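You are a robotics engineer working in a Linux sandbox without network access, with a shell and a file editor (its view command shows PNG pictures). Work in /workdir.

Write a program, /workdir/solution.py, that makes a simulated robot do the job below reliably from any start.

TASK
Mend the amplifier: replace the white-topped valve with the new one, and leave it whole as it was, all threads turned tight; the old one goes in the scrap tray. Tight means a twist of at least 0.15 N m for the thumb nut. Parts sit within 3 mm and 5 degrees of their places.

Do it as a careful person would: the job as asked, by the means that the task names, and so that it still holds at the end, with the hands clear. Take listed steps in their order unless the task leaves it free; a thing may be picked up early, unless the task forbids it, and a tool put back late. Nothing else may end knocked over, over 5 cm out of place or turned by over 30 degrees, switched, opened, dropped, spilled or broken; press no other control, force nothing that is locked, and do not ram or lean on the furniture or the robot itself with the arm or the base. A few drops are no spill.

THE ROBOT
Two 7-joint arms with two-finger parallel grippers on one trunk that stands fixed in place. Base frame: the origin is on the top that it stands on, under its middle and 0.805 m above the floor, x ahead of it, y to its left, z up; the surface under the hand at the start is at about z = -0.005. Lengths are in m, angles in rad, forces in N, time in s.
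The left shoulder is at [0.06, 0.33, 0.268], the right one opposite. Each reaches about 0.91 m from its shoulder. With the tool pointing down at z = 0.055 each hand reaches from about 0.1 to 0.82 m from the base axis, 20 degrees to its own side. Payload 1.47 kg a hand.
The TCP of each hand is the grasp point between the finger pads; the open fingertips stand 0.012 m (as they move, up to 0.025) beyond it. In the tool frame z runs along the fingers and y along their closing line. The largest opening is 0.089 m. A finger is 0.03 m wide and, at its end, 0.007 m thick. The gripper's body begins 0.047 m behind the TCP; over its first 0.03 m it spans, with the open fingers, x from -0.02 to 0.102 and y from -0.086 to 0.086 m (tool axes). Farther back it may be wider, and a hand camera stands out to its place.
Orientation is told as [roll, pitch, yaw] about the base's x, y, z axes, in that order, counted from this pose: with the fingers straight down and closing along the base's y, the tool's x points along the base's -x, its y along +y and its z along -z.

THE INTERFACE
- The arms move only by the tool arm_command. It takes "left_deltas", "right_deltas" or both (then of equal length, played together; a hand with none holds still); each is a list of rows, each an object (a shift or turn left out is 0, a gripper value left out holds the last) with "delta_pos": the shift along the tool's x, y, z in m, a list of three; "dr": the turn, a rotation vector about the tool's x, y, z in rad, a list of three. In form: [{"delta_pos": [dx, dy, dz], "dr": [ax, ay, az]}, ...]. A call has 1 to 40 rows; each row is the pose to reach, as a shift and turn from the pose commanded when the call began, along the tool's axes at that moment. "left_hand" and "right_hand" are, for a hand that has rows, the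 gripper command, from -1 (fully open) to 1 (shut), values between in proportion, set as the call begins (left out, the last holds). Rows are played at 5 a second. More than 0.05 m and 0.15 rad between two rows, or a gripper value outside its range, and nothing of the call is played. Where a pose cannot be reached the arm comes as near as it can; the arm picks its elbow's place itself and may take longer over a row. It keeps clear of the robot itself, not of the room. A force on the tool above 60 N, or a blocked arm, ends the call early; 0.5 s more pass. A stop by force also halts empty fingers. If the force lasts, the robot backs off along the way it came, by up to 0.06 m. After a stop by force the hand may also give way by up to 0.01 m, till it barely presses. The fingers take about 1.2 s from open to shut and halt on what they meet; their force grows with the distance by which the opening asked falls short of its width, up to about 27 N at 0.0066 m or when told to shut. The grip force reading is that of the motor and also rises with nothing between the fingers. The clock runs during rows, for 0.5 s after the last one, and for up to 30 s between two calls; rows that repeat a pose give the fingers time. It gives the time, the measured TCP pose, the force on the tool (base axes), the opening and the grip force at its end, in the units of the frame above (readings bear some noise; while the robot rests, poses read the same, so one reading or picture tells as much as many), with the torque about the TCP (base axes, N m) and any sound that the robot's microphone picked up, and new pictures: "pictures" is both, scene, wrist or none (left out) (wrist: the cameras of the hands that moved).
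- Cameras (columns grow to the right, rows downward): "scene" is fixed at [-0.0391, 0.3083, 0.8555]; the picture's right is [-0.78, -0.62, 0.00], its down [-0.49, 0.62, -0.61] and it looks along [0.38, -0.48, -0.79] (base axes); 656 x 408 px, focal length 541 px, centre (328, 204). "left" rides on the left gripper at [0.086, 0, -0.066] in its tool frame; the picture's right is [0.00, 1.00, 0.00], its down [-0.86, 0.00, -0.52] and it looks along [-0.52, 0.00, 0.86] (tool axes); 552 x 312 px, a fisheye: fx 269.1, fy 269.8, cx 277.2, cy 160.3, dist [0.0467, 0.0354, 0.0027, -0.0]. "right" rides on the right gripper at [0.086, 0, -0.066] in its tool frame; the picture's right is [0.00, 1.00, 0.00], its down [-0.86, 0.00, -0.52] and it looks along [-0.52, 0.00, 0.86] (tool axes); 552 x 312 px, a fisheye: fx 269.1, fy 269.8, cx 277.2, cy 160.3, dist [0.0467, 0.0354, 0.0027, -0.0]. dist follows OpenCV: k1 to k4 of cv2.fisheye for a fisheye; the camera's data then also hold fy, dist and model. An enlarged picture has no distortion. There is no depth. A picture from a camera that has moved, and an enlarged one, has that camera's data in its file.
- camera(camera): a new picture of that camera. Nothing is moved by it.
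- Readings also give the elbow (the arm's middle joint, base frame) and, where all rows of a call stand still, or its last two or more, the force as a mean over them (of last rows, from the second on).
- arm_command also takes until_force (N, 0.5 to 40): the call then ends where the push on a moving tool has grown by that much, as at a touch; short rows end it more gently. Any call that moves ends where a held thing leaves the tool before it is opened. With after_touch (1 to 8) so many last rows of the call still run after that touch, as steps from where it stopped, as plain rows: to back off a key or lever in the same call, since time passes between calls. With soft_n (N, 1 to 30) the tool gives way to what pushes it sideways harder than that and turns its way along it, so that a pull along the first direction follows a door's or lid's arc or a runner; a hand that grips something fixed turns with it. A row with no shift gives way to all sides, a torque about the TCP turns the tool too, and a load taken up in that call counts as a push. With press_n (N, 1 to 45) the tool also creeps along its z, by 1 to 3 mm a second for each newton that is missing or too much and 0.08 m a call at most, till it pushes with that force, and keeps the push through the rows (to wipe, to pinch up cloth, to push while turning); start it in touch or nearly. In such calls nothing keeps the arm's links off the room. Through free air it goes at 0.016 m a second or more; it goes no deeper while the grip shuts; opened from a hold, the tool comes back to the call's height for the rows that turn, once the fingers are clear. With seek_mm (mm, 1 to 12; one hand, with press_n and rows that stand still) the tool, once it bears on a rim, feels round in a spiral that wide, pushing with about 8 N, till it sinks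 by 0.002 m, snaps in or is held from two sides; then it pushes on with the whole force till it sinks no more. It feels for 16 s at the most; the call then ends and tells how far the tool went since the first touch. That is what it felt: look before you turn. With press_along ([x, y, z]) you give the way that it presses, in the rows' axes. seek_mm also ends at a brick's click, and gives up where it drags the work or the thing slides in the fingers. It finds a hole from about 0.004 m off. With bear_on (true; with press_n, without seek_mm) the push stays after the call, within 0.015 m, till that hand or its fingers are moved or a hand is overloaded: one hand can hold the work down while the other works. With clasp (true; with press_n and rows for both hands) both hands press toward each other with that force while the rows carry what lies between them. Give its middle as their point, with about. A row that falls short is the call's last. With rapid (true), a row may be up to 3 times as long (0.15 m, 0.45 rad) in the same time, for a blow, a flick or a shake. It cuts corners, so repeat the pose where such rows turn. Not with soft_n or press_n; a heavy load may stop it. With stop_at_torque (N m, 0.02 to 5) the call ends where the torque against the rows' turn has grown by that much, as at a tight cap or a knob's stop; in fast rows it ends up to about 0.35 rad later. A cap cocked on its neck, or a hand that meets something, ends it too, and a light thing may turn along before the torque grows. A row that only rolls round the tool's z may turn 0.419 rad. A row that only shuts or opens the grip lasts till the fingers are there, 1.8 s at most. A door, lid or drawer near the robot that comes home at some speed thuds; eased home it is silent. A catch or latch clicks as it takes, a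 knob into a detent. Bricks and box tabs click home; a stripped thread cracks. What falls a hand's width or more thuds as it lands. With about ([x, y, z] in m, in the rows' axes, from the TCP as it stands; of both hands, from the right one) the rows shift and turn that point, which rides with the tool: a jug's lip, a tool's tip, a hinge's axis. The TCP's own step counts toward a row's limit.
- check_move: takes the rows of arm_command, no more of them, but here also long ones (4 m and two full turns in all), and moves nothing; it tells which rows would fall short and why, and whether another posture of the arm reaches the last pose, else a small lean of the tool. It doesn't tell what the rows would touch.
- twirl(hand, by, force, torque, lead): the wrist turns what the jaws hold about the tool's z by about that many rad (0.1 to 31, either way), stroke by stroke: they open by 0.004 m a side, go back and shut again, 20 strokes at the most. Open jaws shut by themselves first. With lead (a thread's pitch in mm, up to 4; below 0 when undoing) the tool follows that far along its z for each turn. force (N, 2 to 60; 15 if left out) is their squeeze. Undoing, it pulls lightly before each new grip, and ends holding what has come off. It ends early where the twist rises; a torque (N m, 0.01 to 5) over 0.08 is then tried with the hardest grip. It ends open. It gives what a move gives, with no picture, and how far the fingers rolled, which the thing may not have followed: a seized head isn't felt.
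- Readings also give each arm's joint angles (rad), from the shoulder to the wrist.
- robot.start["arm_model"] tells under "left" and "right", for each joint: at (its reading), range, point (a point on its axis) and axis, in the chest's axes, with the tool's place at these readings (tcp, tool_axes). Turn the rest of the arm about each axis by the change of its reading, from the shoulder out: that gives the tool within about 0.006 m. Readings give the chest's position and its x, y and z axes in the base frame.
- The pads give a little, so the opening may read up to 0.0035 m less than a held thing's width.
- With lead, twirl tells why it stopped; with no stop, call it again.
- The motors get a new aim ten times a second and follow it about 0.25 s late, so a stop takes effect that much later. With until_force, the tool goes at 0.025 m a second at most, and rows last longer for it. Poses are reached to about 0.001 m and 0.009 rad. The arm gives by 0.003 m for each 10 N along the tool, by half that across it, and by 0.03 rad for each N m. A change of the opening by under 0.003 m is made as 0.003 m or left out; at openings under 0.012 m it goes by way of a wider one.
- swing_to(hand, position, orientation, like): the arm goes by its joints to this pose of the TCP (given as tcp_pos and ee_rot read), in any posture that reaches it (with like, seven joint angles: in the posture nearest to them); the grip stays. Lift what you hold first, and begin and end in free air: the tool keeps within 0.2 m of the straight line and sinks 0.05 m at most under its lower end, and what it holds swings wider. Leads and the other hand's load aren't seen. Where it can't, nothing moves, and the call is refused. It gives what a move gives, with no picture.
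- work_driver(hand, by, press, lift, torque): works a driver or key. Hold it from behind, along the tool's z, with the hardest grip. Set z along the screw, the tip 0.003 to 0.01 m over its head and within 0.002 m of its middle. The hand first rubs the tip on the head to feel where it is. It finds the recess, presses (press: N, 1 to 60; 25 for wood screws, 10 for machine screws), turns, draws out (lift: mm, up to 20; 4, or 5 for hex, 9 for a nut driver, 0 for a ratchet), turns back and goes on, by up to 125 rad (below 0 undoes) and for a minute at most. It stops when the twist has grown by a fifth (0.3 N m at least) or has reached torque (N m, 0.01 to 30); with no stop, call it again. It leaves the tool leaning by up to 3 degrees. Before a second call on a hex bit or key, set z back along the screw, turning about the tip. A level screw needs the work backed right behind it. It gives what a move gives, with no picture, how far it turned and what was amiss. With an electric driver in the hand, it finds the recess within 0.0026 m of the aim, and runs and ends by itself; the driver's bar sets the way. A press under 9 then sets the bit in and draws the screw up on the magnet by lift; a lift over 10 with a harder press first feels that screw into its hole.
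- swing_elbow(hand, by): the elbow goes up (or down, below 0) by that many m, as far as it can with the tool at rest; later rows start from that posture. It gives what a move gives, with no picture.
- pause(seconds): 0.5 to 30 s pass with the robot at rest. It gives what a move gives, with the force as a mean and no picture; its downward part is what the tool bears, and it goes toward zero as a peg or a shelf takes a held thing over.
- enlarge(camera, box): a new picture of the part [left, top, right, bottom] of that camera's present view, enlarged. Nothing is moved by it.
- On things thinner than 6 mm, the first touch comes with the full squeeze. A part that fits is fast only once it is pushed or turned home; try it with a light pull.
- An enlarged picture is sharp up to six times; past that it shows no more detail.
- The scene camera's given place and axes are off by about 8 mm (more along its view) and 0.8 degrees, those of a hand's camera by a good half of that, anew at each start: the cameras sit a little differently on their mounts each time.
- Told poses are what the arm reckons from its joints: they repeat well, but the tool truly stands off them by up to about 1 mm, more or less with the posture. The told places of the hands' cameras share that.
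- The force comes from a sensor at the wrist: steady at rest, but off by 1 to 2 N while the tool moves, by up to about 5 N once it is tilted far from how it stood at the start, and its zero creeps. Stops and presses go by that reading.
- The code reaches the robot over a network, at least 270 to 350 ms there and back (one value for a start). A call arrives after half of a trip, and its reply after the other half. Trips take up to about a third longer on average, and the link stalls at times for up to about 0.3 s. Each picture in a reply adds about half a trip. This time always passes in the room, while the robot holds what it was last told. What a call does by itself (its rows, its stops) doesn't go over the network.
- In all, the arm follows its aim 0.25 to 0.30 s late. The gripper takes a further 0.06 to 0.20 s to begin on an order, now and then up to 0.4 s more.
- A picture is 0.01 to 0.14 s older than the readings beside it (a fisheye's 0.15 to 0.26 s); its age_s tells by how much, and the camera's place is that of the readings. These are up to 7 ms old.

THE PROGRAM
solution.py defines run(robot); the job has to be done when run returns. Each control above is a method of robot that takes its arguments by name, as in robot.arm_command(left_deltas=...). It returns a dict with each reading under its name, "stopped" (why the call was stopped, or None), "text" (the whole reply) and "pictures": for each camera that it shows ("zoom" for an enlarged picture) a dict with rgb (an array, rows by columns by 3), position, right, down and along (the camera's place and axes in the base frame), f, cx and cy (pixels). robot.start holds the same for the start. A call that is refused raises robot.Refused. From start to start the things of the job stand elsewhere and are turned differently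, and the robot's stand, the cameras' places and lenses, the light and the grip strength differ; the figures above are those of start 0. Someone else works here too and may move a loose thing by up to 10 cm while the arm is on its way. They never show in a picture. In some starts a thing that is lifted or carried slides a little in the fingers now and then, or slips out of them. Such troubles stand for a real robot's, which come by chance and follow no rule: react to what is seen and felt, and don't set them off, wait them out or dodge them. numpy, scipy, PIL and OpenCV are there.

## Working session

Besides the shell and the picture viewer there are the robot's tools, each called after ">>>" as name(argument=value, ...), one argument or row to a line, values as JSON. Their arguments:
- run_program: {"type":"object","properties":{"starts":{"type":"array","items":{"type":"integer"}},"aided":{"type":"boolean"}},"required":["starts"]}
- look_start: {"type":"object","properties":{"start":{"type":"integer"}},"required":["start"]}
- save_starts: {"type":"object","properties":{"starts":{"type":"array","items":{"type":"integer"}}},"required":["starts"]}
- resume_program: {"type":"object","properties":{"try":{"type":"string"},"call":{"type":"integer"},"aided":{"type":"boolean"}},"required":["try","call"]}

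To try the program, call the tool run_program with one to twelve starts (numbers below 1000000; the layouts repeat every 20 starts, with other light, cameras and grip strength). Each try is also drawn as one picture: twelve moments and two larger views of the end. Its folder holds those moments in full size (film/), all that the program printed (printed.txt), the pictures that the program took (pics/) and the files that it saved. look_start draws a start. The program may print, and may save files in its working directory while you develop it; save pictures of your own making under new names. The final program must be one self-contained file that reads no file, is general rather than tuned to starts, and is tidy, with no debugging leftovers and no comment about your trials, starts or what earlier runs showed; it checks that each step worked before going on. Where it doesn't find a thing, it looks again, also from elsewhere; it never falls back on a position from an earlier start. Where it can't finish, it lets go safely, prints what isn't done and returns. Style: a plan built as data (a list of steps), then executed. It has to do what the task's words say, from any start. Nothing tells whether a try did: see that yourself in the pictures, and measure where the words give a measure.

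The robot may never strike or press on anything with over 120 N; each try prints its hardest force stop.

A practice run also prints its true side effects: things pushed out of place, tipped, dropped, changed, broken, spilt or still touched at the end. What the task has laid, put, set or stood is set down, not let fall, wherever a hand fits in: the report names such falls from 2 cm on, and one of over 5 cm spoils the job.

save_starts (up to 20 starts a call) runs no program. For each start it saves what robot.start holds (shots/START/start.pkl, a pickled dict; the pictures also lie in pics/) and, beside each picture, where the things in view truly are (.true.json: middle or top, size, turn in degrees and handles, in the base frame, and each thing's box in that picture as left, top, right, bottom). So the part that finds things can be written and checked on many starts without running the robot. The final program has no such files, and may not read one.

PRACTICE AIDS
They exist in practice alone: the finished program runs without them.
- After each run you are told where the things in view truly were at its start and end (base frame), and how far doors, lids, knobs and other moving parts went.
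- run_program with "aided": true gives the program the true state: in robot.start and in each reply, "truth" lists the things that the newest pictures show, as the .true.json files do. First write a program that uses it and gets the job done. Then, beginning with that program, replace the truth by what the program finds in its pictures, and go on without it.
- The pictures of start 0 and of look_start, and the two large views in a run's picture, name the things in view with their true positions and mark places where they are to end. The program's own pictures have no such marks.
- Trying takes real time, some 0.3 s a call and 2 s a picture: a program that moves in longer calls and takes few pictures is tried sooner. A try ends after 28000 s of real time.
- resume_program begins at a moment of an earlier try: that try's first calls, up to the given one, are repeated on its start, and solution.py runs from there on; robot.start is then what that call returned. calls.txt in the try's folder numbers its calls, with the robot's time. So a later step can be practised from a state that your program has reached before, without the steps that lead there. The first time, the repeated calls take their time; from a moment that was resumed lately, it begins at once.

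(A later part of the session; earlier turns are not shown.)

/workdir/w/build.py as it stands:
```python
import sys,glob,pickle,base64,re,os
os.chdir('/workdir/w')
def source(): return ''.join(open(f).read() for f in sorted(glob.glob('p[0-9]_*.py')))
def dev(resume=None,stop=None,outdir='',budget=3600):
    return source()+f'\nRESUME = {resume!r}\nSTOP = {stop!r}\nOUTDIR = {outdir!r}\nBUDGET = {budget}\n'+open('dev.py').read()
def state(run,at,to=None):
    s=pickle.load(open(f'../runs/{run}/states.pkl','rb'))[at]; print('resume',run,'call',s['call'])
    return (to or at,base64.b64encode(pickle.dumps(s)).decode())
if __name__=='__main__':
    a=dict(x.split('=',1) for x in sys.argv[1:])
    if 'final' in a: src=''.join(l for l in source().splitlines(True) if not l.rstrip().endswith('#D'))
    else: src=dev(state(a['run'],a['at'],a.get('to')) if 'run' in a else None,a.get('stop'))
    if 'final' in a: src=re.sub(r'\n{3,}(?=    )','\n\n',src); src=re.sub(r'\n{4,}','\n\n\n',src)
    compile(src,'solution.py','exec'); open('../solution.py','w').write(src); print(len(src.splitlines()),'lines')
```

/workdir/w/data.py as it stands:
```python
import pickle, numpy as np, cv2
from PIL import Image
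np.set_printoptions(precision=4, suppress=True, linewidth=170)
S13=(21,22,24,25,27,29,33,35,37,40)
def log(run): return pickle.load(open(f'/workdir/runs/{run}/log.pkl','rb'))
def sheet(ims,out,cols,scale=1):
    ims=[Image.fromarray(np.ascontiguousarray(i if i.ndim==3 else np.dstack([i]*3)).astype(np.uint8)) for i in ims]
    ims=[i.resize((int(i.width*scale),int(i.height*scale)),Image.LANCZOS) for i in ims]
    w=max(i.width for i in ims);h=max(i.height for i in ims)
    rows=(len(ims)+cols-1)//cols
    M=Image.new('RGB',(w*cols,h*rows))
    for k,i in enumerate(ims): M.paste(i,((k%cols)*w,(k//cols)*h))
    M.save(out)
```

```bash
        arm.lower(0.004, 3, step=0.001)
        arm.grip(nut.width + 0.014)
        nut.lying = None

    def tighten_nut(self, name):
        nut, arm = self.parts[name], self.arm
        note('nut stands', self.grip_nut(nut, STROKE))
        for stroke in range(12):
            press = 0.001 if stroke < 2 else 0
            arm.roll(0.01, -press, 0)
            if arm.roll(-2 * STROKE, -PITCH * STROKE / np.pi, stop_at_torque=0.08):
                break
            arm.roll(2 * STROKE, press, nut.width + 0.01)
        for _ in range(12):
            arm.rest()
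            note('twist', arm.torque, arm.text[-300:] if _ == 0 else '')  #D
            if abs(arm.torque[2]) > TIGHT:
                break
            arm.roll(-0.06, 0)
        for _ in range(4):  #D
            arm.rest(); note('twist', arm.torque)  #D
        arm.grip(nut.width + 0.014)
        arm.lift(0.035)
        note('nut stands', self.grip_nut(nut, 0))
        for _ in range(8):  #D
            arm.roll(-0.03, 0); arm.rest(); note('twist', arm.torque)  #D
            if abs(arm.torque[2]) > TIGHT: break  #D
        arm.grip(nut.width + 0.014)
        arm.lift(0.035)

    # ---- valves

    def socket(self):
        """The frame of a valve that is home in the socket, its z towards the front."""
        return self.amp @ shift(0, self.socket_y, SOCKET_TOP) @ turn(z=0.25 - QUARTER) @ turn(x=QUARTER)

    def find_old_valve(self):
        self.survey()
        view = self.eye.look(self.amp @ shift(z=0.1), 0.02, 0.06)
        domes = [view.flatten(self.amp @ shift(0, y, 0.1), (6, 6), 0.001)[0] for y in SOCKETS_Y]
        whiteness = [np.median(dome.min(2)) for dome in domes]
        note('white', whiteness)  #D
        require(max(whiteness) > 1.5 * np.median(whiteness), 'no valve has a white top')
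        self.socket_y = SOCKETS_Y[int(np.argmax(whiteness))]

    def hold_amplifier(self):
        """Presses on the chassis' right end with the right hand, leaning out of the way."""
        tip = self.amp @ shift(-0.012, -0.108, CHASSIS_TOP)
        touch = tip @ turn(x=0.35) @ turn(z=QUARTER) @ FLIP @ shift(-0.013, 0, -FINGERTIP)
        self.helper.travel(shift(z=0.02) @ touch, self.amp[2, 3] + TRAVEL, width=0)
        require(self.helper.lower(0.03, 3), 'the chassis was not felt')
        self.helper.play([self.helper.aim] * 6, press_n=18, bear_on=True,
                         press_along=(-self.helper.aim[2, :3]).tolist())

    def see_valve(self, guess, slack, angles=(0,), reach=0.006):
        """The pose of a valve close to a guess, or None."""
        middle = shift(y=np.mean(BAND))
        view = self.eye.look(guess @ shift(y=0.03), 0.02 + reach, 0.035 + reach)
        guesses = [guess @ middle @ turn(z=angle) @ inv(middle) for angle in angles]
        _, pose = max((view.match(valve_outline(view, each), each, reach, 0.0005) for each in guesses),
                      key=lambda hit: hit[0])
        for reaches in ((8, 4), (4, 2.5)):
            outline = valve_outline(view, pose)
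            pose = fit([(view, outline)], pose, slack, reaches)
        note('valve', _, view.support(outline, pose), origin(inv(guess) @ pose) * 1000, rotvec(inv(guess) @ pose) * 1000)  #D
        return pose if view.support(outline, pose) > 0.4 else None

    def pull_old_valve(self):
        arm, socket = self.arm, self.socket()
        grasp = valve_grasp(socket)
        self.travel(shift(z=0.055) @ grasp, VALVE_OPENING)
        self.hold_amplifier()
        self.seize(grasp, 2 * VALVE_RADIUS, VALVE_OPENING)
        self.see_valve(socket, [0.002, 0.002, 0.002, 0.05, 0, 0.02])  #D
        require(not arm.lower(-0.025, 40, step=0.0015), 'the old valve is stuck')
        require(arm.holds(2 * VALVE_RADIUS), 'the fingers slipped off the old valve')
        self.see_valve(arm.tool @ inv(grasp) @ socket, [0.002, 0.002, 0.002, 0.05, 0, 0.02])  #D
        arm.lift(0.14)
        self.helper.lift(0.03, step=0.005)
        self.park_helper()

    def find_tray(self):
        spots = [self.amp @ shift(x, y) for x, y in ((-0.03, -0.23), (-0.1, -0.1), (0, -0.33))]
        for spot in ([] if self.tray is None else [self.tray]) + spots:
            view = self.look_down(spot, 0.22)
            plane = shift(*origin(spot)[:2], self.amp[2, 3] + TRAY_RIM)
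            for area, pose in view.red_patches(plane, (0.25, 0.25))[:1]:
                guesses = [pose @ turn(z=side + angle) for side in (0, QUARTER)
                           for angle in np.linspace(-0.12, 0.12, 9)]
                score, pose = view.best_match(TRAY, guesses, 0.015, 0.001)
                note('tray', area, score, origin(pose), heading(pose)); overlay([(view, TRAY)], pose)  #D
                if area > 0.005 and score > 0.5:
                    self.tray = pose
                    return
        raise Setback('the scrap tray is not to be seen')

    def scrap_old_valve(self):
        self.find_tray()
        blocks = self.blocks() + [(shift(), (-0.03, 0, 0, 0, 1, 0.07)),
                                  (shift(*self.helper.shoulder[:2]), (0, 0, 0, 0, 1, 0.11))]
        options = []
        for lean in np.radians([50, 40, 30, 20]):
            for bearing in np.radians(np.arange(150, 251, 10)):
                droop = LEAN - lean
                rise = TRAY_FLOOR - TRAY_RIM + VALVE_RADIUS + 0.036 * np.sin(droop)
                valve = (shift(*origin(self.tray)) @ turn(z=bearing - QUARTER) @ shift(z=rise)
                         @ turn(x=droop) @ shift(y=-0.03))
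                grasp = valve_grasp(valve)
                room = clearance(grasp, VALVE_OPENING, blocks)
                if room > 0.002 and abs(self.arm.polar(grasp)[3]) < 2.2:
                    options.append((lean - 0.1 * abs(bearing - 3.4), room, grasp))
        for _, room, grasp in sorted(options, key=lambda option: -option[0]):
            if self.arm.can_reach(shift(z=0.22) @ grasp, grasp):
                note('scrap', _, room, self.arm.polar(grasp))  #D
                self.set_down(grasp, 2 * VALVE_RADIUS, VALVE_OPENING)
                self.eye.look(self.tray, 0.06, 0.06)  #D
                return
        raise Setback('the tray is out of reach')

    def find_new_valve(self):
        self.find_tray()
        rim = [(x, y, z) for x in (-0.057, 0.057) for y in (-0.052, 0.052) for z in (0, -TRAY_RIM)]
        for x, y in ((-0.07, -0.15), (0.03, -0.2), (-0.1, 0.02), (-0.05, -0.32)):
            spot = self.amp @ shift(x, y, 0.017)
            patches = self.look_down(spot, 0.22).red_patches(spot, (0.2, 0.25), but=apply(self.tray, rim))
            note('patches', [(round(area * 1e6), origin(pose)) for area, pose in patches])  #D
            for area, band in patches:
                if 0.00005 < area < 0.0004:
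                    guess = band @ shift(0, -np.mean(BAND), VALVE_RADIUS - 0.017)
                    self.new_valve = self.see_valve(guess, [0.005, 0.005, 0.001, 0, 0, 0.1],
                                                    np.arange(0, 2 * np.pi, 0.06), 0.03)
                    if self.new_valve is not None:
                        return
        raise Setback('the new valve is not to be seen')

    def take_valve(self, along, lean, side, opening):
        """Picks the new valve up from the mat, after a last look from close by."""
        self.travel(shift(z=0.045) @ valve_grasp(self.new_valve, along, lean, side), 0.06)
        pose = self.see_valve(self.new_valve, [0.005, 0.005, 0.001, 0, 0, 0.1],
                              np.linspace(-0.2, 0.2, 11), 0.012)
        require(pose is not None, 'the new valve has moved')
        self.new_valve = pose
        grasp = valve_grasp(pose, along, lean, side)
        self.arm.move(shift(z=0.035) @ grasp)
        self.seize(grasp, 2 * VALVE_RADIUS, opening)
        held = inv(self.arm.tool) @ pose
        self.arm.lift(0.03, step=0.006)
        return held

    def lay_new_valve_ready(self):
        """Moves the new valve to the free end of the mat, where the hand has room to lean."""
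        blocks, options = self.blocks(), []
        for along in np.arange(0.008, 0.0501, 0.003):
            for side in (-1, 1):
                for lean in (0, 0.25 * side, 0.5 * side):
                    for opening in (VALVE_OPENING + 0.004, VALVE_OPENING - 0.004):
                        grasp = valve_grasp(self.new_valve, along, lean, side)
                        wrist = abs(self.arm.polar(grasp)[3])
                        merit = (min(clearance(grasp, opening, blocks), 0.005) + 0.2 * opening
                                 - 0.1 * abs(along - 0.03) - 0.004 * abs(lean) - 0.0002 * wrist)
                        if wrist < 2.5:
                            options.append((merit, along, lean, side, opening))
        _, along, lean, side, opening = max(options)
        note('pick', max(options), clearance(valve_grasp(self.new_valve, along, lean, side), opening, blocks))  #D
        self.take_valve(along, lean, side, opening)
        self.new_valve = self.within_reach(self.amp @ shift(0, 0.325, VALVE_RADIUS)) @ shift(y=-along)
        self.set_down(valve_grasp(self.new_valve, along, lean, side), 2 * VALVE_RADIUS)

    def plug_new_valve(self):
        arm = self.arm
        self.survey()
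        socket = self.socket()
        held = self.take_valve(VALVE_GRIP, LEAN, 1, VALVE_OPENING + 0.004)
        entry = shift(z=PIN_LENGTH) @ socket
        self.travel(shift(z=0.075) @ entry @ inv(held))
        arm.move(shift(z=0.012) @ entry @ inv(held), step=0.01)
        pose = self.see_valve(arm.tool @ held, [0.002, 0.003, 0.001, 0.02, 0, 0.02])
        require(pose is not None, 'the new valve has moved in the fingers')
        held = inv(arm.tool) @ pose
        self.offer(held, entry, [(0, -PIN_LENGTH, 0)], spiral(0.0012, 2), 0.003, 14)
        for _ in range(4):
            arm.lower(0.01, 8, step=0.001)
            note('push', ((arm.tool @ held)[2, 3] - socket[2, 3]) * 1000, arm.force)  #D
            if 'snap' in arm.text:
                break
        arm.grip(VALVE_OPENING)
        self.see_valve(socket, [0.002, 0.003, 0.001, 0.02, 0, 0.02], reach=0.009)
        arm.lift(0.06, step=0.01)

    def withdraw(self):
        self.travel(shift(0.3, 0.25, 0.36) @ ACROSS, WIDEST)


PLAN = [
    ('move the right hand aside', Job.park_helper),
    ('find the amplifier', Job.find_amplifier),
    ('calibrate the camera', Job.calibrate),
    ('undo the left nut', Job.undo_nut, 'left nut'),
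    ('undo the right nut', Job.undo_nut, 'right nut'),
    ('take the cage off', Job.take_off, 'cage'),
    ('take the bar off', Job.take_off, 'bar'),
    ('find the white-topped valve', Job.find_old_valve),
    ('pull the old valve', Job.pull_old_valve),
    ('lay the old valve in the scrap tray', Job.scrap_old_valve),
    ('find the new valve', Job.find_new_valve),
    ('lay the new valve ready', Job.lay_new_valve_ready),
    ('plug the new valve in', Job.plug_new_valve),
    ('put the bar on', Job.put_on, 'bar'),
    ('put the cage on', Job.put_on, 'cage'),
    ('set the right nut on', Job.start_nut, 'right nut'),
    ('tighten the right nut', Job.tighten_nut, 'right nut'),
    ('set the left nut on', Job.start_nut, 'left nut'),
    ('tighten the left nut', Job.tighten_nut, 'left nut'),
    ('take the hands clear', Job.withdraw),
]


def run(robot):
    job = Job(robot)
    for number, (aim, step, *things) in enumerate(PLAN):
        if not checkpoint(job, number, aim): continue  #D
        try:
            step(job, *things)
        except (Setback, robot.Refused) as trouble:
            print(f'Could not {aim}: {trouble}')
            return
E
cat > t5.py <<'E'
from off import *
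import time
for run in ('014_start100','014_start108','014_start115','014_start119'):
    R=Run(run); J=Job.__new__(Job); J.amp=R.amp; J.parts=list_parts(); Q=[]
    class E: look=staticmethod(lambda *a: R.view(Q.pop(0)))
    class A: pass
    J.eye=E; J.arm=A
    c=R.step('take the cage off'); b=R.step('take the bar off'); p=R.step('peek'); n=R.step('undo the left nut')
    for z in (c,b,p):
        Q[:]=[z[0]]*2; J.sight_stud(-STUD_Y); Q[:]=[z[1]]*2; J.sight_stud(STUD_Y)
    for z,name in ((c,'cage'),(b,'bar')):
        Q[:]=[z[2]]; J.see_part(J.parts[name],J.amp@J.parts[name].seat)
        Q[:]=[z[5],z[3],z[4]]; A.tool=R.view(z[5]).tool; J.see_held(J.parts[name])
    Q[:]=[n[1]]; A.tool=R.view(n[1]).tool; J.see_held(J.parts['left nut'])
    J.tray=None; J.look_down=lambda *a: R.view(p[5]); Q[:]=[p[5]]*9; t=time.time(); J.find_new_valve(); M.note('t',time.time()-t, R.truth(p[5],'new valve'),origin(J.new_valve@shift(y=0.0285)),R.truth(p[5],'tray')[-1])
    v=R.view(p[5]); sc,ring=v.match(np.vstack([arc(0.02),arc(0.012)]),J.amp@shift(-0.04,-0.2,0.02),0.02,0.0007); M.note('ring',sc,origin(inv(J.amp)@ring))
print(open('/tmp/o/notes.txt').read())
E
python3 t5.py | sed 's/  */ /g' | cut -c1-330
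```

```text
[122 0] stud 0.9169 1.0 [ 0.2287 -0.2798 0. ]
[123 0] stud 0.9004 0.8491 [-0.1771 0.7727 -0. ]
[145 0] stud 0.6891 0.945 [-0.161 0.0219 0. ]
[146 0] stud 0.926 0.8774 [-0.1661 0.6987 -0. ]
[165 0] stud 0.8094 0.9471 [ 0.1629 0.0429 -0. ]
[166 0] stud 0.8996 0.8679 [ 0.0253 0.4823 -0. ]
[124 0] see cage 0.6579 0.8799 [-0.3004 0.4023 0.24 ] [ 0. -0. 0.3814]
[137 0] held cage 0.6998 0.8424 [-0.0061 2.0411 0.9097] [ 4.0957 -0.0034 -3.0135]
[147 0] see bar 0.725 0.9128 [-0.2303 -0.0313 0.6233] [ 0. -0. -0.0691]
[157 0] held bar 0.7242 0.8955 [0.0965 1.8084 1.7636] [4.2651 0.4389 5.0222]
[66 0] held left nut 0.8714 0.8713 [0.0365 2.5997 0.9777] [ 7.4813 0.3582 -0. ]
[171 0] tray 0.0107 0.9088 [ 0.2707 -0.2204 0.0286] 2.9195
[171 0] patches [(468, array([ 0.2397, -0.276 , 0.0206])), (89, array([0.1946, 0.0071, 0.0206]))]
[171 0] valve 0.4773 0.8826 [16.1465 17.8693 -0.2946] [ -0. -0. 1534.4344]
[171 0] t 1.3842 [{'name': 'new valve', 'centre': [0.182, 0.006, 0.014], 'size': [0.021, 0.021, 0.07], 'yaw': -73.0, 'tilt': 90, 'foot_top_z': [0.001, 0.027]}] [0.1818 0.0063 0.0138] {'name': 'scrap tray', 'centre': [0.265, -0.227, 0.016], 'size': [0.11, 0.1, 0.025], 'yaw': 77.0, 'tilt': 0, 'foot_top_z': [0.004, 0.029]}
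[171 0] ring 0.9681 [-0.0358 -0.1951 0.02 ]
[129 0] stud 0.8764 0.9875 [ 0.1553 -0.1499 0. ]
[130 0] stud 0.8948 0.8774 [ 0.2741 -0.4523 -0. ]
[146 0] stud 0.5872 0.5588 [-1.3182 -0.3387 0. ]
[147 0] stud 0.9097 0.8679 [-0.0883 -0.6694 -0. ]
[165 0] stud 0.6842 0.8669 [ 0.1982 -0.1811 -0. ]
[166 0] stud 0.9064 0.8679 [ 0.2629 -0.5736 -0. ]
[131 0] see cage 0.7103 0.9095 [ 0.0685 -0.1319 -0.5555] [-0. 0. -0.9271]
[138 0] held cage 0.6844 0.8999 [-0.0816 -0.2941 -1.5484] [ 3.8564 -0.58 0.1128]
[148 0] see bar 0.7223 0.9397 [-0.0617 -0.131 -0.1125] [-0. -0. 1.0316]
[157 0] held bar 0.8906 0.9818 [-0.0868 -0.1905 -0.0513] [-4.0685 -0.5393 0.0173]
[68 0] held left nut 0.7562 0.9027 [ 0.1626 1.3378 -0.6283] [15.532 -1.2497 -0. ]
[171 0] tray 0.0091 0.7778 [ 0.369 -0.1889 0.0266] 0.1171
[171 0] patches [(90, array([ 0.2319, -0.0088, 0.0186])), (8, array([0.3159, 0.1225, 0.0186]))]
[171 0] valve 0.4502 0.7542 [-0.714 -1.0199 -0.2851] [ -0. 0. -46.1011]
[171 0] t 1.3732 [{'name': 'new valve', 'centre': [0.224, -0.001, 0.012], 'size': [0.021, 0.021, 0.07], 'yaw': 47.0, 'tilt': 90, 'foot_top_z': [-0.001, 0.025]}] [ 0.2238 -0.0003 0.0118] {'name': 'scrap tray', 'centre': [0.368, -0.198, 0.014], 'size': [0.11, 0.1, 0.025], 'yaw': -83.0, 'tilt': 0, 'foot_top_z': [0.001, 0.026]}
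[171 0] ring 0.9608 [-0.0351 -0.1951 0.02 ]
[117 0] stud 0.9415 1.0 [0.0973 0.1075 0. ]
[118 0] stud 0.8804 0.7453 [ 0.1668 0.0019 -0. ]
[139 0] stud 0.8284 0.9439 [ 0.1239 0.2423 -0. ]
[140 0] stud 0.8832 0.8585 [ 0.1438 0.3345 -0. ]
[156 0] stud 0.8328 0.8642 [0.1387 0.3603 0. ]
[157 0] stud 0.9042 0.8868 [ 0.0387 0.2842 -0. ]
[119 0] see cage 0.6376 0.8348 [ 0.0344 0.1092 -0.5227] [ 0. -0. -0.1919]
[131 0] held cage 0.7274 0.8813 [-0.1013 0.114 -0.1249] [ 2.444 -2.4322 2.5539]
[141 0] see bar 0.7702 0.9212 [0.2253 0.2942 0.1863] [0. 0. 0.3518]
[148 0] held bar 0.8431 0.7818 [0.1012 0.2487 0.2194] [-3.8034 -0.0794 -0.3732]
[70 0] held left nut 0.823 0.8464 [-0.0617 0.0104 -1.3127] [-1.9715 0.4871 0. ]
[162 0] tray 0.0106 0.9511 [ 0.2026 -0.1405 0.0243] 1.3461
[162 0] patches [(94, array([ 0.3291, -0.1723, 0.0163]))]
[162 0] valve 0.4457 0.8482 [ 0.2219 -0.43 -0.3719] [-0. 0. -0.9701]
[162 0] t 1.2898 [{'name': 'new valve', 'centre': [0.327, -0.161, 0.01], 'size': [0.021, 0.021, 0.07], 'yaw': 9.0, 'tilt': 90, 'foot_top_z': [-0.003, 0.023]}] [ 0.3277 -0.16 0.0094] {'name': 'scrap tray', 'centre': [0.201, -0.141, 0.012], 'size': [0.11, 0.1, 0.025], 'yaw': -103.0, 'tilt': 0, 'foot_top_z': [0.0, 0.025]}
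[162 0] ring 0.9624 [-0.0351 -0.1944 0.02 ]
[114 0] stud 0.9579 1.0 [0.1146 0.0744 0. ]
[115 0] stud 0.8837 0.8889 [ 0.0656 0.8563 -0. ]
[137 0] stud 0.7299 0.9233 [ 0.1026 -0.1287 0. ]
[138 0] stud 0.9381 0.9057 [ 0.3515 0.7874 -0. ]
[160 0] stud 0.8795 0.8551 [-0.0204 0.1186 0. ]
[161 0] stud 0.9298 0.9057 [0.1799 1.1414 0. ]
[116 0] see cage 0.6691 0.8589 [ 0.0358 -0.0382 0.3587] [ 0. -0. -0.4458]
[129 0] held cage 0.7458 0.8136 [-0.1002 -0.497 0.1511] [ 2.1014 -1.6035 -1.5172]
[139 0] see bar 0.7303 0.9392 [0.2666 0.0986 0.8377] [ 0. -0. 0.7073]
[152 0] held bar 0.8303 0.8909 [ 0.0309 0.435 -0.3195] [ 6.5196 -0.2143 -3.5613]
[68 0] held left nut 0.7828 0.8221 [-0.0135 0.0879 -0.4426] [-1.5312 0.0411 0. ]
[166 0] tray 0.0107 0.9728 [ 0.3216 -0.2095 0.0242] 1.9656
[166 0] patches [(105, array([ 0.231 , -0.0474, 0.0162])), (10, array([0.2923, 0.0693, 0.0162]))]
[166 0] valve 0.4723 0.7478 [-16.3359 17.8738 -0.1742] [ -0. 0. -1597.252]
[166 0] t 1.2901 [{'name': 'new valve', 'centre': [0.235, -0.036, 0.01], 'size': [0.021, 0.021, 0.07], 'yaw': -25.0, 'tilt': 90, 'foot_top_z': [-0.003, 0.023]}] [ 0.2352 -0.0359 0.0095] {'name': 'scrap tray', 'centre': [0.323, -0.21, 0.012], 'size': [0.11, 0.1, 0.025], 'yaw': -67.0, 'tilt': 0, 'foot_top_z': [-0.001, 0.024]}
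[166 0] ring 0.9549 [-0.0351 -0.1944 0.02 ]
```

```bash
cd /workdir && ls && ls w && wc -l w/p*.py w/dev.py w/build.py w/off.py && cat w/p1_base.py w/p2_parts.py
```

```text
pics
runs
shots
solution.py
start0
w
a.png
b.png
build.py
cal13.pkl
data.py
dev.py
e1.py
ik.py
lib0.py
mont.py
off.py
p1_base.py
p2_parts.py
p3_vision.py
p4_arm.py
p5_job.py
t1.py
t2.py
t3.py
t4.py
t5.py
truth.txt
v0.py
  110 w/p1_base.py
   66 w/p2_parts.py
  186 w/p3_vision.py
  147 w/p4_arm.py
  516 w/p5_job.py
   62 w/dev.py
   14 w/build.py
   31 w/off.py
 1132 total
"""Mends the valve amplifier.

The left hand does the work and is guided by its own camera, which it first calibrates on a
thumb nut. The right hand holds the amplifier down while the old valve is pulled.

Poses are 4x4 matrices in the base frame. The amplifier's frame lies on the mat under the middle
of the cage, with x towards its back, y along the studs to the left and z up.
"""
from dataclasses import dataclass

import cv2
import numpy as np
from numpy.linalg import inv, norm
from scipy.optimize import least_squares
from scipy.spatial.transform import Rotation


class Setback(Exception):
    """A step did not go as meant."""


def require(holds, complaint):
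    if not holds:
        raise Setback(complaint)


# ---------------------------------------------------------------------------------- geometry

QUARTER = np.pi / 2
FLIP = np.diag([-1.0, 1.0, -1.0, 1.0])      # the tool pointing down, at yaw 0


def shift(x=0.0, y=0.0, z=0.0):
    pose = np.eye(4)
    pose[:3, 3] = x, y, z
    return pose


def turn(x=0.0, y=0.0, z=0.0):
    pose = np.eye(4)
    pose[:3, :3] = Rotation.from_rotvec([x, y, z]).as_matrix()
    return pose


def nudge(six):
    return shift(*six[:3]) @ turn(*six[3:])


def origin(pose):
    return pose[:3, 3]


def rotvec(pose):
    return Rotation.from_matrix(pose[:3, :3]).as_rotvec()


def heading(pose):
    """The turn of a roughly upright frame about the vertical."""
    return np.arctan2(pose[1, 0] - pose[0, 1], pose[0, 0] + pose[1, 1])


def apply(pose, points):
    return np.asarray(points) @ pose[:3, :3].T + origin(pose)


def unit(vectors):
    return vectors / norm(vectors, axis=-1, keepdims=True)


def wrap(angle):
    return (angle + np.pi) % (2 * np.pi) - np.pi


# An outline is an array of edge points, each row a position and the edge's direction there.

def arc(radius, y=0.0, z=0.0, count=40, first=0.0, last=2 * np.pi):
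    angle = first + (last - first) * (np.arange(count) + 0.5) / count
    cos, sin, zero = np.cos(angle), np.sin(angle), np.zeros(count)
    return np.stack([radius * cos, y + radius * sin, z + zero, -sin, cos, zero], 1)


def line(start, end, count=20):
    return np.c_[np.linspace(start, end, count), np.tile(unit(np.subtract(end, start)), (count, 1))]


def oblong(half_x, half_y, corner=0.005):
    return np.vstack(
        [line((x, corner - half_y, 0), (x, half_y - corner, 0), 50) for x in (-half_x, half_x)]
        + [line((corner - half_x, y, 0), (half_x - corner, y, 0)) for y in (-half_y, half_y)])


def lathe(profile, marks, lens, spacing):
    """The outline of a thing that is round about z, as a lens at that place sees it.

    The profile lists (z, radius) upwards; at the heights in marks an edge runs round it.
    """
    facing, spans, pieces = np.arctan2(lens[1], lens[0]), [], []
    for (z0, r0), (z1, r1) in zip(profile, profile[1:]):
        grazing = (r0 + (r1 - r0) / (z1 - z0) * (lens[2] - z0)) / (norm(lens[:2]) + 1e-9)
        spans.append(np.arccos(np.clip(grazing, -1, 1)))
        for angle in (facing - spans[-1], facing + spans[-1]) if abs(grazing) < 1 else ():
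            ends = [(r * np.cos(angle), r * np.sin(angle), z) for z, r in ((z0, r0), (z1, r1))]
            pieces.append(line(*ends, int(np.hypot(z1 - z0, r1 - r0) * np.sin(spans[-1]) / spacing)))
    for (z, radius), below, above in zip(profile[1:], spans, spans[1:]):
        first, last = 0 if z in marks else min(below, above), max(below, above)
        pieces += [arc(radius, 0, z, int(radius * (last - first) / spacing),
                       facing + side * first, facing + side * last) for side in (-1, 1)]
    return np.vstack(pieces)


# ----------------------------------------------------------------------- the parts' measures

STUD_Y = 0.082                              # the studs stand this far to either side
SOCKETS_Y = (-0.044, 0.0, 0.044)
CHASSIS_TOP, SOCKET_TOP, BAR_TOP, CAGE_TOP, STUD_TOP, NUT_TOP = (
    0.043, 0.051, 0.119, 0.134, 0.145, 0.147)
MAT_Z = 0.004                               # until it has been found by touch
TRAY_FLOOR, TRAY_RIM = 0.004, 0.025
PITCH = 0.001

NUT = np.vstack([arc(0.012, count=60), arc(0.0032)])
CAGE = np.vstack([oblong(0.027, 0.097), arc(0.0039, STUD_Y), arc(0.0039, -STUD_Y)])
BAR = np.vstack([oblong(0.011, 0.09), arc(0.0035, STUD_Y), arc(0.0035, -STUD_Y)])
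TRAY = oblong(0.055, 0.05, 0.012)
CLOSED_TOP = np.vstack([oblong(0.027, 0.097)]
                       + [arc(0.012, y, NUT_TOP - CAGE_TOP) for y in (-STUD_Y, STUD_Y)])

# A valve's frame is at the foot of its glass, with y towards its top.
VALVE_RADIUS, PIN_LENGTH, BAND, DOME, TIP = 0.0105, 0.007, (0.0122, 0.0192), 0.043, 0.064
VALVE_PROFILE = [(0.0012, 0.0105), (BAND[0], 0.0106), (BAND[1], 0.0106), (DOME, 0.0105),
                 (0.052, 0.0105), (0.057, 0.0063), (0.059, 0.0018), (TIP, 0.0012)]
STUD_PROFILE = [(-0.008, 0.003), (-0.001, 0.003), (0.0, 0.002), (1e-6, 0.0)]

# What the hand has to keep off, as (x, y, half x, half y, top, rounding) in the amplifier's frame:
# chassis, transformers, studs and valves, and the wooden stand on the mat.
FIXTURES = [(0.028, 0, 0.072, 0.125, CHASSIS_TOP, 0), (0.066, 0, 0.026, 0.103, 0.105, 0),
            (0, 0, 0, STUD_Y, STUD_TOP, 0.005), (0, 0, 0, 0.044, 0.115, VALVE_RADIUS),
            (-0.04, -0.2, 0, 0, 0.02, 0.02)]


def stud_outline(view, pose):
    return lathe(STUD_PROFILE, [0.0], origin(inv(pose) @ view.camera), 0.0003)


def valve_outline(view, pose):
    lying = turn(x=-QUARTER)
    outline = lathe(VALVE_PROFILE, [*BAND, DOME], origin(inv(pose @ lying) @ view.camera), 0.001)
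    return np.c_[apply(lying, outline[:, :3]), apply(lying, outline[:, 3:])]


@dataclass
class Part:
    """A part that comes off and goes back on. Its frame is in the middle of its top."""
    name: str
    outline: np.ndarray
    width: float                            # between the fingers
    height: float
    grip: float                             # of the TCP over its top
    seat: np.ndarray                        # where it belongs, in the amplifier's frame
    parking: np.ndarray                     # where it waits, likewise
    lying: np.ndarray = None                # where it was last seen, while it is off


def list_parts():
    lengthwise = turn(z=QUARTER)
    return {part.name: part for part in (
        Part('left nut', NUT, 0.024, 0.013, 0.015, shift(0, STUD_Y, NUT_TOP),
             shift(0.09, 0.285, 0.013)),
        Part('right nut', NUT, 0.024, 0.013, 0.015, shift(0, -STUD_Y, NUT_TOP),
             shift(0.09, 0.24, 0.013)),
        Part('cage', CAGE, 0.054, 0.091, -0.003, shift(z=CAGE_TOP),
             shift(0, 0.18, 0.091) @ lengthwise),
        Part('bar', BAR, 0.022, 0.008, 0.018, shift(z=BAR_TOP),
             shift(0, 0.18, 0.099) @ lengthwise))}
```

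```bash
cd /workdir && cat w/p3_vision.py w/p4_arm.py
```

```text
# ------------------------------------------------------------------------------------ seeing

def sample(image, pixels):
    pixels = pixels.astype(np.float32)
    return cv2.remap(image, pixels[..., 0], pixels[..., 1], cv2.INTER_LINEAR,
                     borderMode=cv2.BORDER_REPLICATE)


def told_pose(picture):
    pose = shift(*picture['position'])
    pose[:3, :3] = np.array([picture['right'], picture['down'], picture['along']]).T
    return pose


class View:
    """An enlarged picture of the hand's camera."""

    def __init__(self, eye, picture):
        self.eye = eye
        self.tool = told_pose(picture) @ inv(eye.MOUNT)
        self.rgb = np.asarray(picture['rgb'], np.float32)
        self.focal = picture['f']
        self.centre = np.array([picture['cx'], picture['cy']]) - 0.5

    @property
    def camera(self):
        return self.eye.camera_at(self.tool)

    def project(self, points):
        local = apply(inv(self.camera), points)
        return self.centre + self.focal * local[..., :2] / np.maximum(local[..., 2:], 1e-4)

    def shows(self, pixels, margin=2):
        size = np.array(self.rgb.shape[1::-1])
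        return np.all((pixels > margin) & (pixels < size - 1 - margin), -1)

    def onto(self, plane, points):
        """Where the rays through these points meet the xy plane of a pose, in that frame."""
        lens, points = origin(inv(plane) @ self.camera), apply(inv(plane), points)
        return lens + (points - lens) * (lens[2] / (lens[2] - points[..., 2:]))

    def flatten(self, plane, half, cell):
        """The picture as it lies in the xy plane of a pose, and which cells it covers."""
        x, y = np.meshgrid(*[np.arange(-n, n + 1) * cell for n in half])
        pixels = self.project(apply(plane, np.stack([x, y, 0 * x], -1)))
        blur = max(0.8, 0.4 * cell * self.focal / norm(origin(plane) - origin(self.camera)))
        return sample(cv2.GaussianBlur(self.rgb, (0, 0), blur), pixels), self.shows(pixels)

    def match(self, outline, guess, reach, cell):
        """Slides an outline in its plane to where the edges run its way; gives score and pose."""
        points = self.onto(guess, apply(guess, outline[:, :3]))
        way = unit(self.onto(guess, apply(guess, outline[:, :3] + 1e-4 * outline[:, 3:])) - points)
        cells = np.round(points[:, :2] / cell).astype(int)
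        half, spare = np.abs(cells).max(0), int(reach / cell)
        kernel = np.zeros((2 * half[1] + 1, 2 * half[0] + 1, 2), np.float32)
        np.add.at(kernel, tuple((cells + half).T[::-1]),
                  np.c_[way[:, 1] ** 2 - way[:, 0] ** 2, -2 * way[:, 0] * way[:, 1]] / len(way))
        flat, covered = self.flatten(guess, half + spare, cell)
        dy, dx = np.gradient(cv2.GaussianBlur(np.log(flat + 25), (0, 0), 1), axis=(0, 1))
        xx, yy, xy = (dx * dx).sum(2), (dy * dy).sum(2), (dx * dy).sum(2)
        field = np.dstack([xx - yy, 2 * xy]) * (covered / (xx + yy + 0.03 ** 2))[..., None]
        scores = cv2.matchTemplate(field.astype(np.float32), kernel, cv2.TM_CCORR)
        _, score, _, best = cv2.minMaxLoc(scores)
        return score, guess @ shift(*(np.array(best) - spare) * cell)

    def trace(self, outline, pose, reach):
        """The edge next to each point of an outline: its pixel, its normal and its weight."""
        pixels = self.project(apply(pose, outline[:, :3]))
        way = unit(self.project(apply(pose, outline[:, :3] + 1e-4 * outline[:, 3:])) - pixels)
        normal = way[:, ::-1] * [1, -1]
        steps = np.arange(-reach - 1, reach + 1.01, 0.5)
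        across = steps[None, :, None] * normal[:, None]
        profile = np.mean([sample(self.rgb, (pixels + k * way)[:, None] + across)
                           for k in range(-3, 4)], 0)
        slope, steps = norm(profile[:, 4:] - profile[:, :-4], axis=2), steps[2:-2]
        best = (slope * np.exp(-0.5 * (steps / reach) ** 2)).argmax(1)
        peak = slope[np.arange(len(best)), best]
        mass = np.maximum(slope - 0.6 * peak[:, None], 1e-9) * (abs(steps - steps[best, None]) <= 2)
        offset = (mass * steps).sum(1) / mass.sum(1)
        contrast = peak / (norm(profile.mean(1), axis=1) + 40)
        weight = np.clip(contrast / 0.05 - 0.4, 0, 1) * self.shows(pixels, reach)
        return pixels + offset[:, None] * normal, normal, weight

    def gaps(self, outline, pose, edges):
        """How many pixels each point of an outline lies off its traced edge."""
        return ((self.project(apply(pose, outline[:, :3])) - edges[0]) * edges[1]).sum(1)

    def support(self, outline, pose):
        """The share of an outline that lies on edges."""
        edges = self.trace(outline, pose, 3)
        return np.mean(edges[2] * (abs(self.gaps(outline, pose, edges)) < 1.5))

    def best_match(self, outline, guesses, reach, cell):
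        return max((self.match(outline, guess, reach, cell) for guess in guesses),
                   key=lambda hit: hit[0])

    def red_patches(self, plane, half, cell=0.001, but=None):
        """The red patches in the xy plane of a pose, largest first, as (area, pose)."""
        half = (np.array(half) / cell).astype(int)
        flat, covered = self.flatten(plane, half, cell)
        red, green, blue = flat.transpose(2, 0, 1)
        mask = (covered & (red > 30) & (green < 0.46 * red) & (blue < 0.6 * red)).astype(np.uint8)
        if but is not None:
            corners = self.onto(plane, but)[:, :2] / cell + half
            cv2.fillConvexPoly(mask, cv2.convexHull(corners.astype(np.int32)), 0)
        mask = cv2.morphologyEx(mask, cv2.MORPH_OPEN, np.ones((3, 3), np.uint8))
        patches = []
        for contour in cv2.findContours(mask, cv2.RETR_EXTERNAL, cv2.CHAIN_APPROX_SIMPLE)[0]:
            middle, _, angle = cv2.minAreaRect(contour)
            patches.append((cv2.contourArea(contour) * cell ** 2,
                            plane @ shift(*(middle - half) * cell) @ turn(z=np.radians(angle))))
        return sorted(patches, key=lambda patch: -patch[0])


def fit(sights, guess, slack, reaches=(8, 4, 2.5)):
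    """Draws a pose onto the edges in (view, outline) pairs; slack is its six-fold leeway."""
    slack, six = np.maximum(slack, 1e-6), np.zeros(6)
    for reach in reaches:
        traces = [view.trace(outline, guess @ nudge(six * slack), reach) for view, outline in sights]

        def misfit(trial):
            pose = guess @ nudge(trial * slack)
            gaps = np.concatenate([edges[2] * view.gaps(outline, pose, edges)
                                   for (view, outline), edges in zip(sights, traces)])
            return np.r_[gaps / np.sqrt(1 + (2 * gaps / reach) ** 2), 3 * trial]

        six = least_squares(misfit, six, max_nfev=20).x
    overlay(sights, guess @ nudge(six * slack))  #D
    return guess @ nudge(six * slack)


class Eye:
    """The camera on a hand, with what is known of how it truly sits."""
    MOUNT = shift(0.0868, -0.0012, -0.065) @ turn(-0.4258, -0.4258, 1.5284)

    def __init__(self, robot, arm):
        self.robot, self.arm = robot, arm
        self.lens = robot.start['pictures'][arm.side]
        self.error = np.zeros(6)            # of the camera on its mount
        self.sag = np.zeros(2)              # of the hand, about the base's x and y

    def true_tool(self, tool):
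        return tool @ turn(*tool[:2, :3].T @ self.sag)

    def camera_at(self, tool):
        return self.true_tool(tool) @ self.MOUNT @ nudge(self.error)

    def look(self, pose, half_x, half_y):
        """An enlarged picture that covers an oblong in the xy plane of a pose."""
        corners = [(x, y, 0) for x in (-half_x, half_x) for y in (-half_y, half_y)]
        rays = apply(inv(self.camera_at(self.arm.tool)) @ pose, corners)
        off_axis = np.arctan2(norm(rays[:, :2], axis=1), rays[:, 2])
        radius = self.lens['f'] * off_axis * np.polyval([*self.lens['dist'][::-1], 1], off_axis ** 2)
        pixels = unit(rays[:, :2]) * radius[:, None] + [self.lens['cx'], self.lens['cy']]
        height, width = self.lens['rgb'].shape[:2]
        u, v = np.clip((pixels.min(0) + pixels.max(0)) / 2, 8, [width - 8, height - 8])
        half = np.clip(1.15 * np.abs(pixels - [u, v]).max(), width / 12, width / 2.5)
        u, rise = np.clip(u, half, width - half), min(half / 2, v, height - v)
        box = [int(u - half), int(v - rise), int(u + half), int(v + rise)]
        return View(self, self.robot.enlarge(camera=self.arm.side, box=box)['pictures']['zoom'])

    def calibrate(self, sightings, felt_z):
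        """Finds the camera's true seat and the tops of the nuts from (nut, view, pose) sightings.

        Pictures can't tell the height of the camera from that of the nuts, so the first nut's
        height comes from a touch.
        """
        traces = [view.trace(NUT, pose, 3) for _, view, pose in sightings]
        tops = {nut: origin(pose) for nut, _, pose in sightings}

        def misfit(values):
            self.error, self.sag = values[:6], values[6:8]
            tops = values[8:].reshape(2, 3)
            gaps = [edges[2] * view.gaps(NUT, shift(*tops[nut]), edges)
                    * norm(origin(view.camera) - tops[nut]) / view.focal
                    for (nut, view, _), edges in zip(sightings, traces)]
            return 1000 * np.concatenate(gaps + [[10 * (tops[0, 2] - felt_z)], 0.1 * values[3:8]])

        best = least_squares(misfit, np.r_[np.zeros(8), tops[0], tops[1]], x_scale=1e-3,
                             loss='soft_l1', f_scale=0.5).x
        spread = np.mean(np.abs(misfit(best)))
        note('calibration', best * 1000, spread)  #D
        require(spread < 0.4, 'the views of the nuts do not agree')
        return best[8:].reshape(2, 3)


# ------------------------------------------------------------------------------------ moving

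WIDEST = 0.0888
FINGERTIP = 0.0243                          # beyond the TCP, with the fingers nearly shut


def hand_balls(width):
    """The hand with that opening, as rows of x, y, z in the tool's frame and a radius."""
    balls = [(0.05, 0, -0.09, 0.025)] + [(0, 0, z, 0.045) for z in np.linspace(-0.11, -0.27, 6)]
    for side in (-1, 1):
        balls += [(x, side * (width / 2 + radius), z, radius)
                  for x in np.linspace(-0.0115, 0.0115, 5)
                  for z, radius in ((0.021, 0.0035), (0.016, 0.004), (0.01, 0.005), (0.002, 0.006),
                                    (-0.01, 0.007))]
        balls += [(0, side * (width / 2 + 0.022), -0.036, 0.017),
                  (0, side * (width / 4 + 0.036), -0.062, 0.019),
                  (0.086, side * 0.012, -0.067, 0.021)]
    return np.array(balls)


def clearance(tool, width, blocks):
    """How far the hand keeps off (frame, block) pairs; a block is laid out as in FIXTURES."""
    balls, least = hand_balls(width), np.inf
    for frame, (x, y, half_x, half_y, top, rounding) in blocks:
        local = apply(inv(frame) @ tool, balls[:, :3]) - [x, y, top]
        aside = norm(np.maximum(np.abs(local[:, :2]) - [half_x, half_y], 0), axis=1) - rounding
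        apart = np.hypot(np.maximum(aside, 0), np.maximum(local[:, 2], 0))
        least = min(least, (apart - balls[:, 3]).min())
    return least


class Arm:
    """One arm with its gripper and its latest readings."""

    def __init__(self, robot, side):
        self.robot, self.side = robot, side
        self.shoulder = np.add(robot.start['chest position'],
                               robot.start['arm_model'][side]['point'][0])
        self.read(robot.start)
        self.aim = self.tool

    def read(self, reply):
        def value(name):
            return np.array(reply[f'{self.side}_{name}'])

        attitude = Rotation.from_euler('xyz', value('ee_rot')).as_rotvec()
        self.tool = shift(*value('tcp_pos')) @ turn(*attitude) @ FLIP
        self.force, self.torque = value('ft_force'), value('ft_torque')
        self.width = float(value('width'))
        self.text, self.stopped = reply['text'], reply['stopped']

    def polar(self, pose):
        """A tool pose as reach, bearing, height, wrist turn and tilt, all about the shoulder."""
        x, y, _ = origin(pose) - self.shoulder
        bearing, yaw = np.arctan2(y, x), heading(pose @ FLIP)
        tilt = rotvec(pose @ FLIP @ turn(z=-yaw))
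        return np.array([np.hypot(x, y), bearing, pose[2, 3], wrap(yaw - bearing - np.pi), *tilt[:2]])

    def from_polar(self, reach, bearing, height, wrist, tilt_x=0.0, tilt_y=0.0):
        x, y = self.shoulder[:2] + reach * np.array([np.cos(bearing), np.sin(bearing)])
        return shift(x, y, height) @ turn(tilt_x, tilt_y) @ turn(z=wrist + bearing + np.pi) @ FLIP

    def with_wrist(self, pose, wrist):
        """The upright tool pose at the same place with that turn of the wrist."""
        return self.from_polar(*self.polar(pose)[:3], wrist)

    def route(self, poses, step=0.04, swing=0.13):
        """Rows of poses that lead round the shoulder and never over the wrist's limit."""
        path, start = [], self.polar(self.aim)
        for end in map(self.polar, poses):
            reach, bearing, height, wrist, *tilt = end - start
            length = norm([reach, bearing * max(start[0], end[0]), height])
            count = max(length / step, (abs(wrist + bearing) + norm(tilt)) / swing, 1)
            path += [self.from_polar(*row)
                     for row in np.linspace(start, end, int(np.ceil(count)) + 1)[1:]]
            start = end
        return path

    def rows(self, path):
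        moves = [inv(self.aim) @ pose for pose in path]
        return {f'{self.side}_deltas': [{'delta_pos': origin(move).tolist(),
                                         'dr': rotvec(move).tolist()} for move in moves]}

    def can_reach(self, *poses):
        reply = self.robot.check_move(**self.rows(self.route(poses, 0.1, 0.35)))
        note('check', reply['text'][:400])  #D
        return 'short' not in reply['text']

    def play(self, path, width=None, **manner):
        """Follows a path; tells whether it was stopped on the way."""
        if width is not None:
            manner[f'{self.side}_hand'] = float(np.clip(1 - 2 * width / WIDEST, -1, 1))
        for first in range(0, len(path), 40):
            piece = path[first:first + 40]
            self.read(self.robot.arm_command(**self.rows(piece), **manner))
            short = 'out of reach' in self.text
            track(self, piece[-1], manner)  #D
            self.aim = self.tool if self.stopped or short or 'press_n' in manner else piece[-1]
            require(not short, f'the {self.side} arm could not reach')
            if self.stopped:
                return True
        return False

    def move(self, *poses, step=0.04, width=None):
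        path = self.route(poses, step)
        require(not self.play(path + path[-1:], width), f'the arm was stopped: {self.stopped}')

    def travel(self, pose, height, width=None):
        """Goes up to a height, across and down to a pose."""
        up, over = [shift(z=max(0, height - end[2, 3])) @ end for end in (self.aim, pose)]
        self.move(up, over, pose, width=width)

    def settle(self, pose, points=((0, 0, 0),)):
        """Goes to a pose and trims it until these points of the tool stand over their places."""
        self.move(pose, step=0.02)
        for enough in np.linspace(0.0003, 0.0006, 7):
            if norm((apply(pose, points) - apply(self.tool, points))[:, :2], axis=1).max() < enough:
                break
            miss = inv(self.tool) @ pose
            self.play([self.aim @ nudge(0.6 * np.r_[origin(miss), rotvec(miss)])] * 2)

    def feel(self, pose, force, step=0.002):
        """Goes towards a pose until the push has grown by that force; tells whether it has."""
        return self.play(self.route([pose], step), until_force=force)

    def lower(self, depth, force, step=0.002):
        return self.feel(shift(z=-depth) @ self.aim, force, step)

    def lift(self, height, step=0.02):
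        self.move(shift(z=height) @ self.aim, step=step)

    def roll(self, angle, rise, width=None, step=0.41, **manner):
        """Sets the fingers, then turns the upright tool anticlockwise while it rises."""
        shares = np.linspace(0, 1, int(np.ceil(abs(angle) / step)) + 1)[1:]
        path = [shift(z=rise * share) @ self.aim @ turn(z=-angle * share) for share in shares]
        return self.play([self.aim] * (0 if width is None else 4) + path, width, **manner)

    def grip(self, width):
        self.play([self.aim], width)

    def rest(self, seconds=0.6):
        self.read(self.robot.pause(seconds=seconds))

    def holds(self, width):
        return -0.004 < self.width - width < 0.002
```

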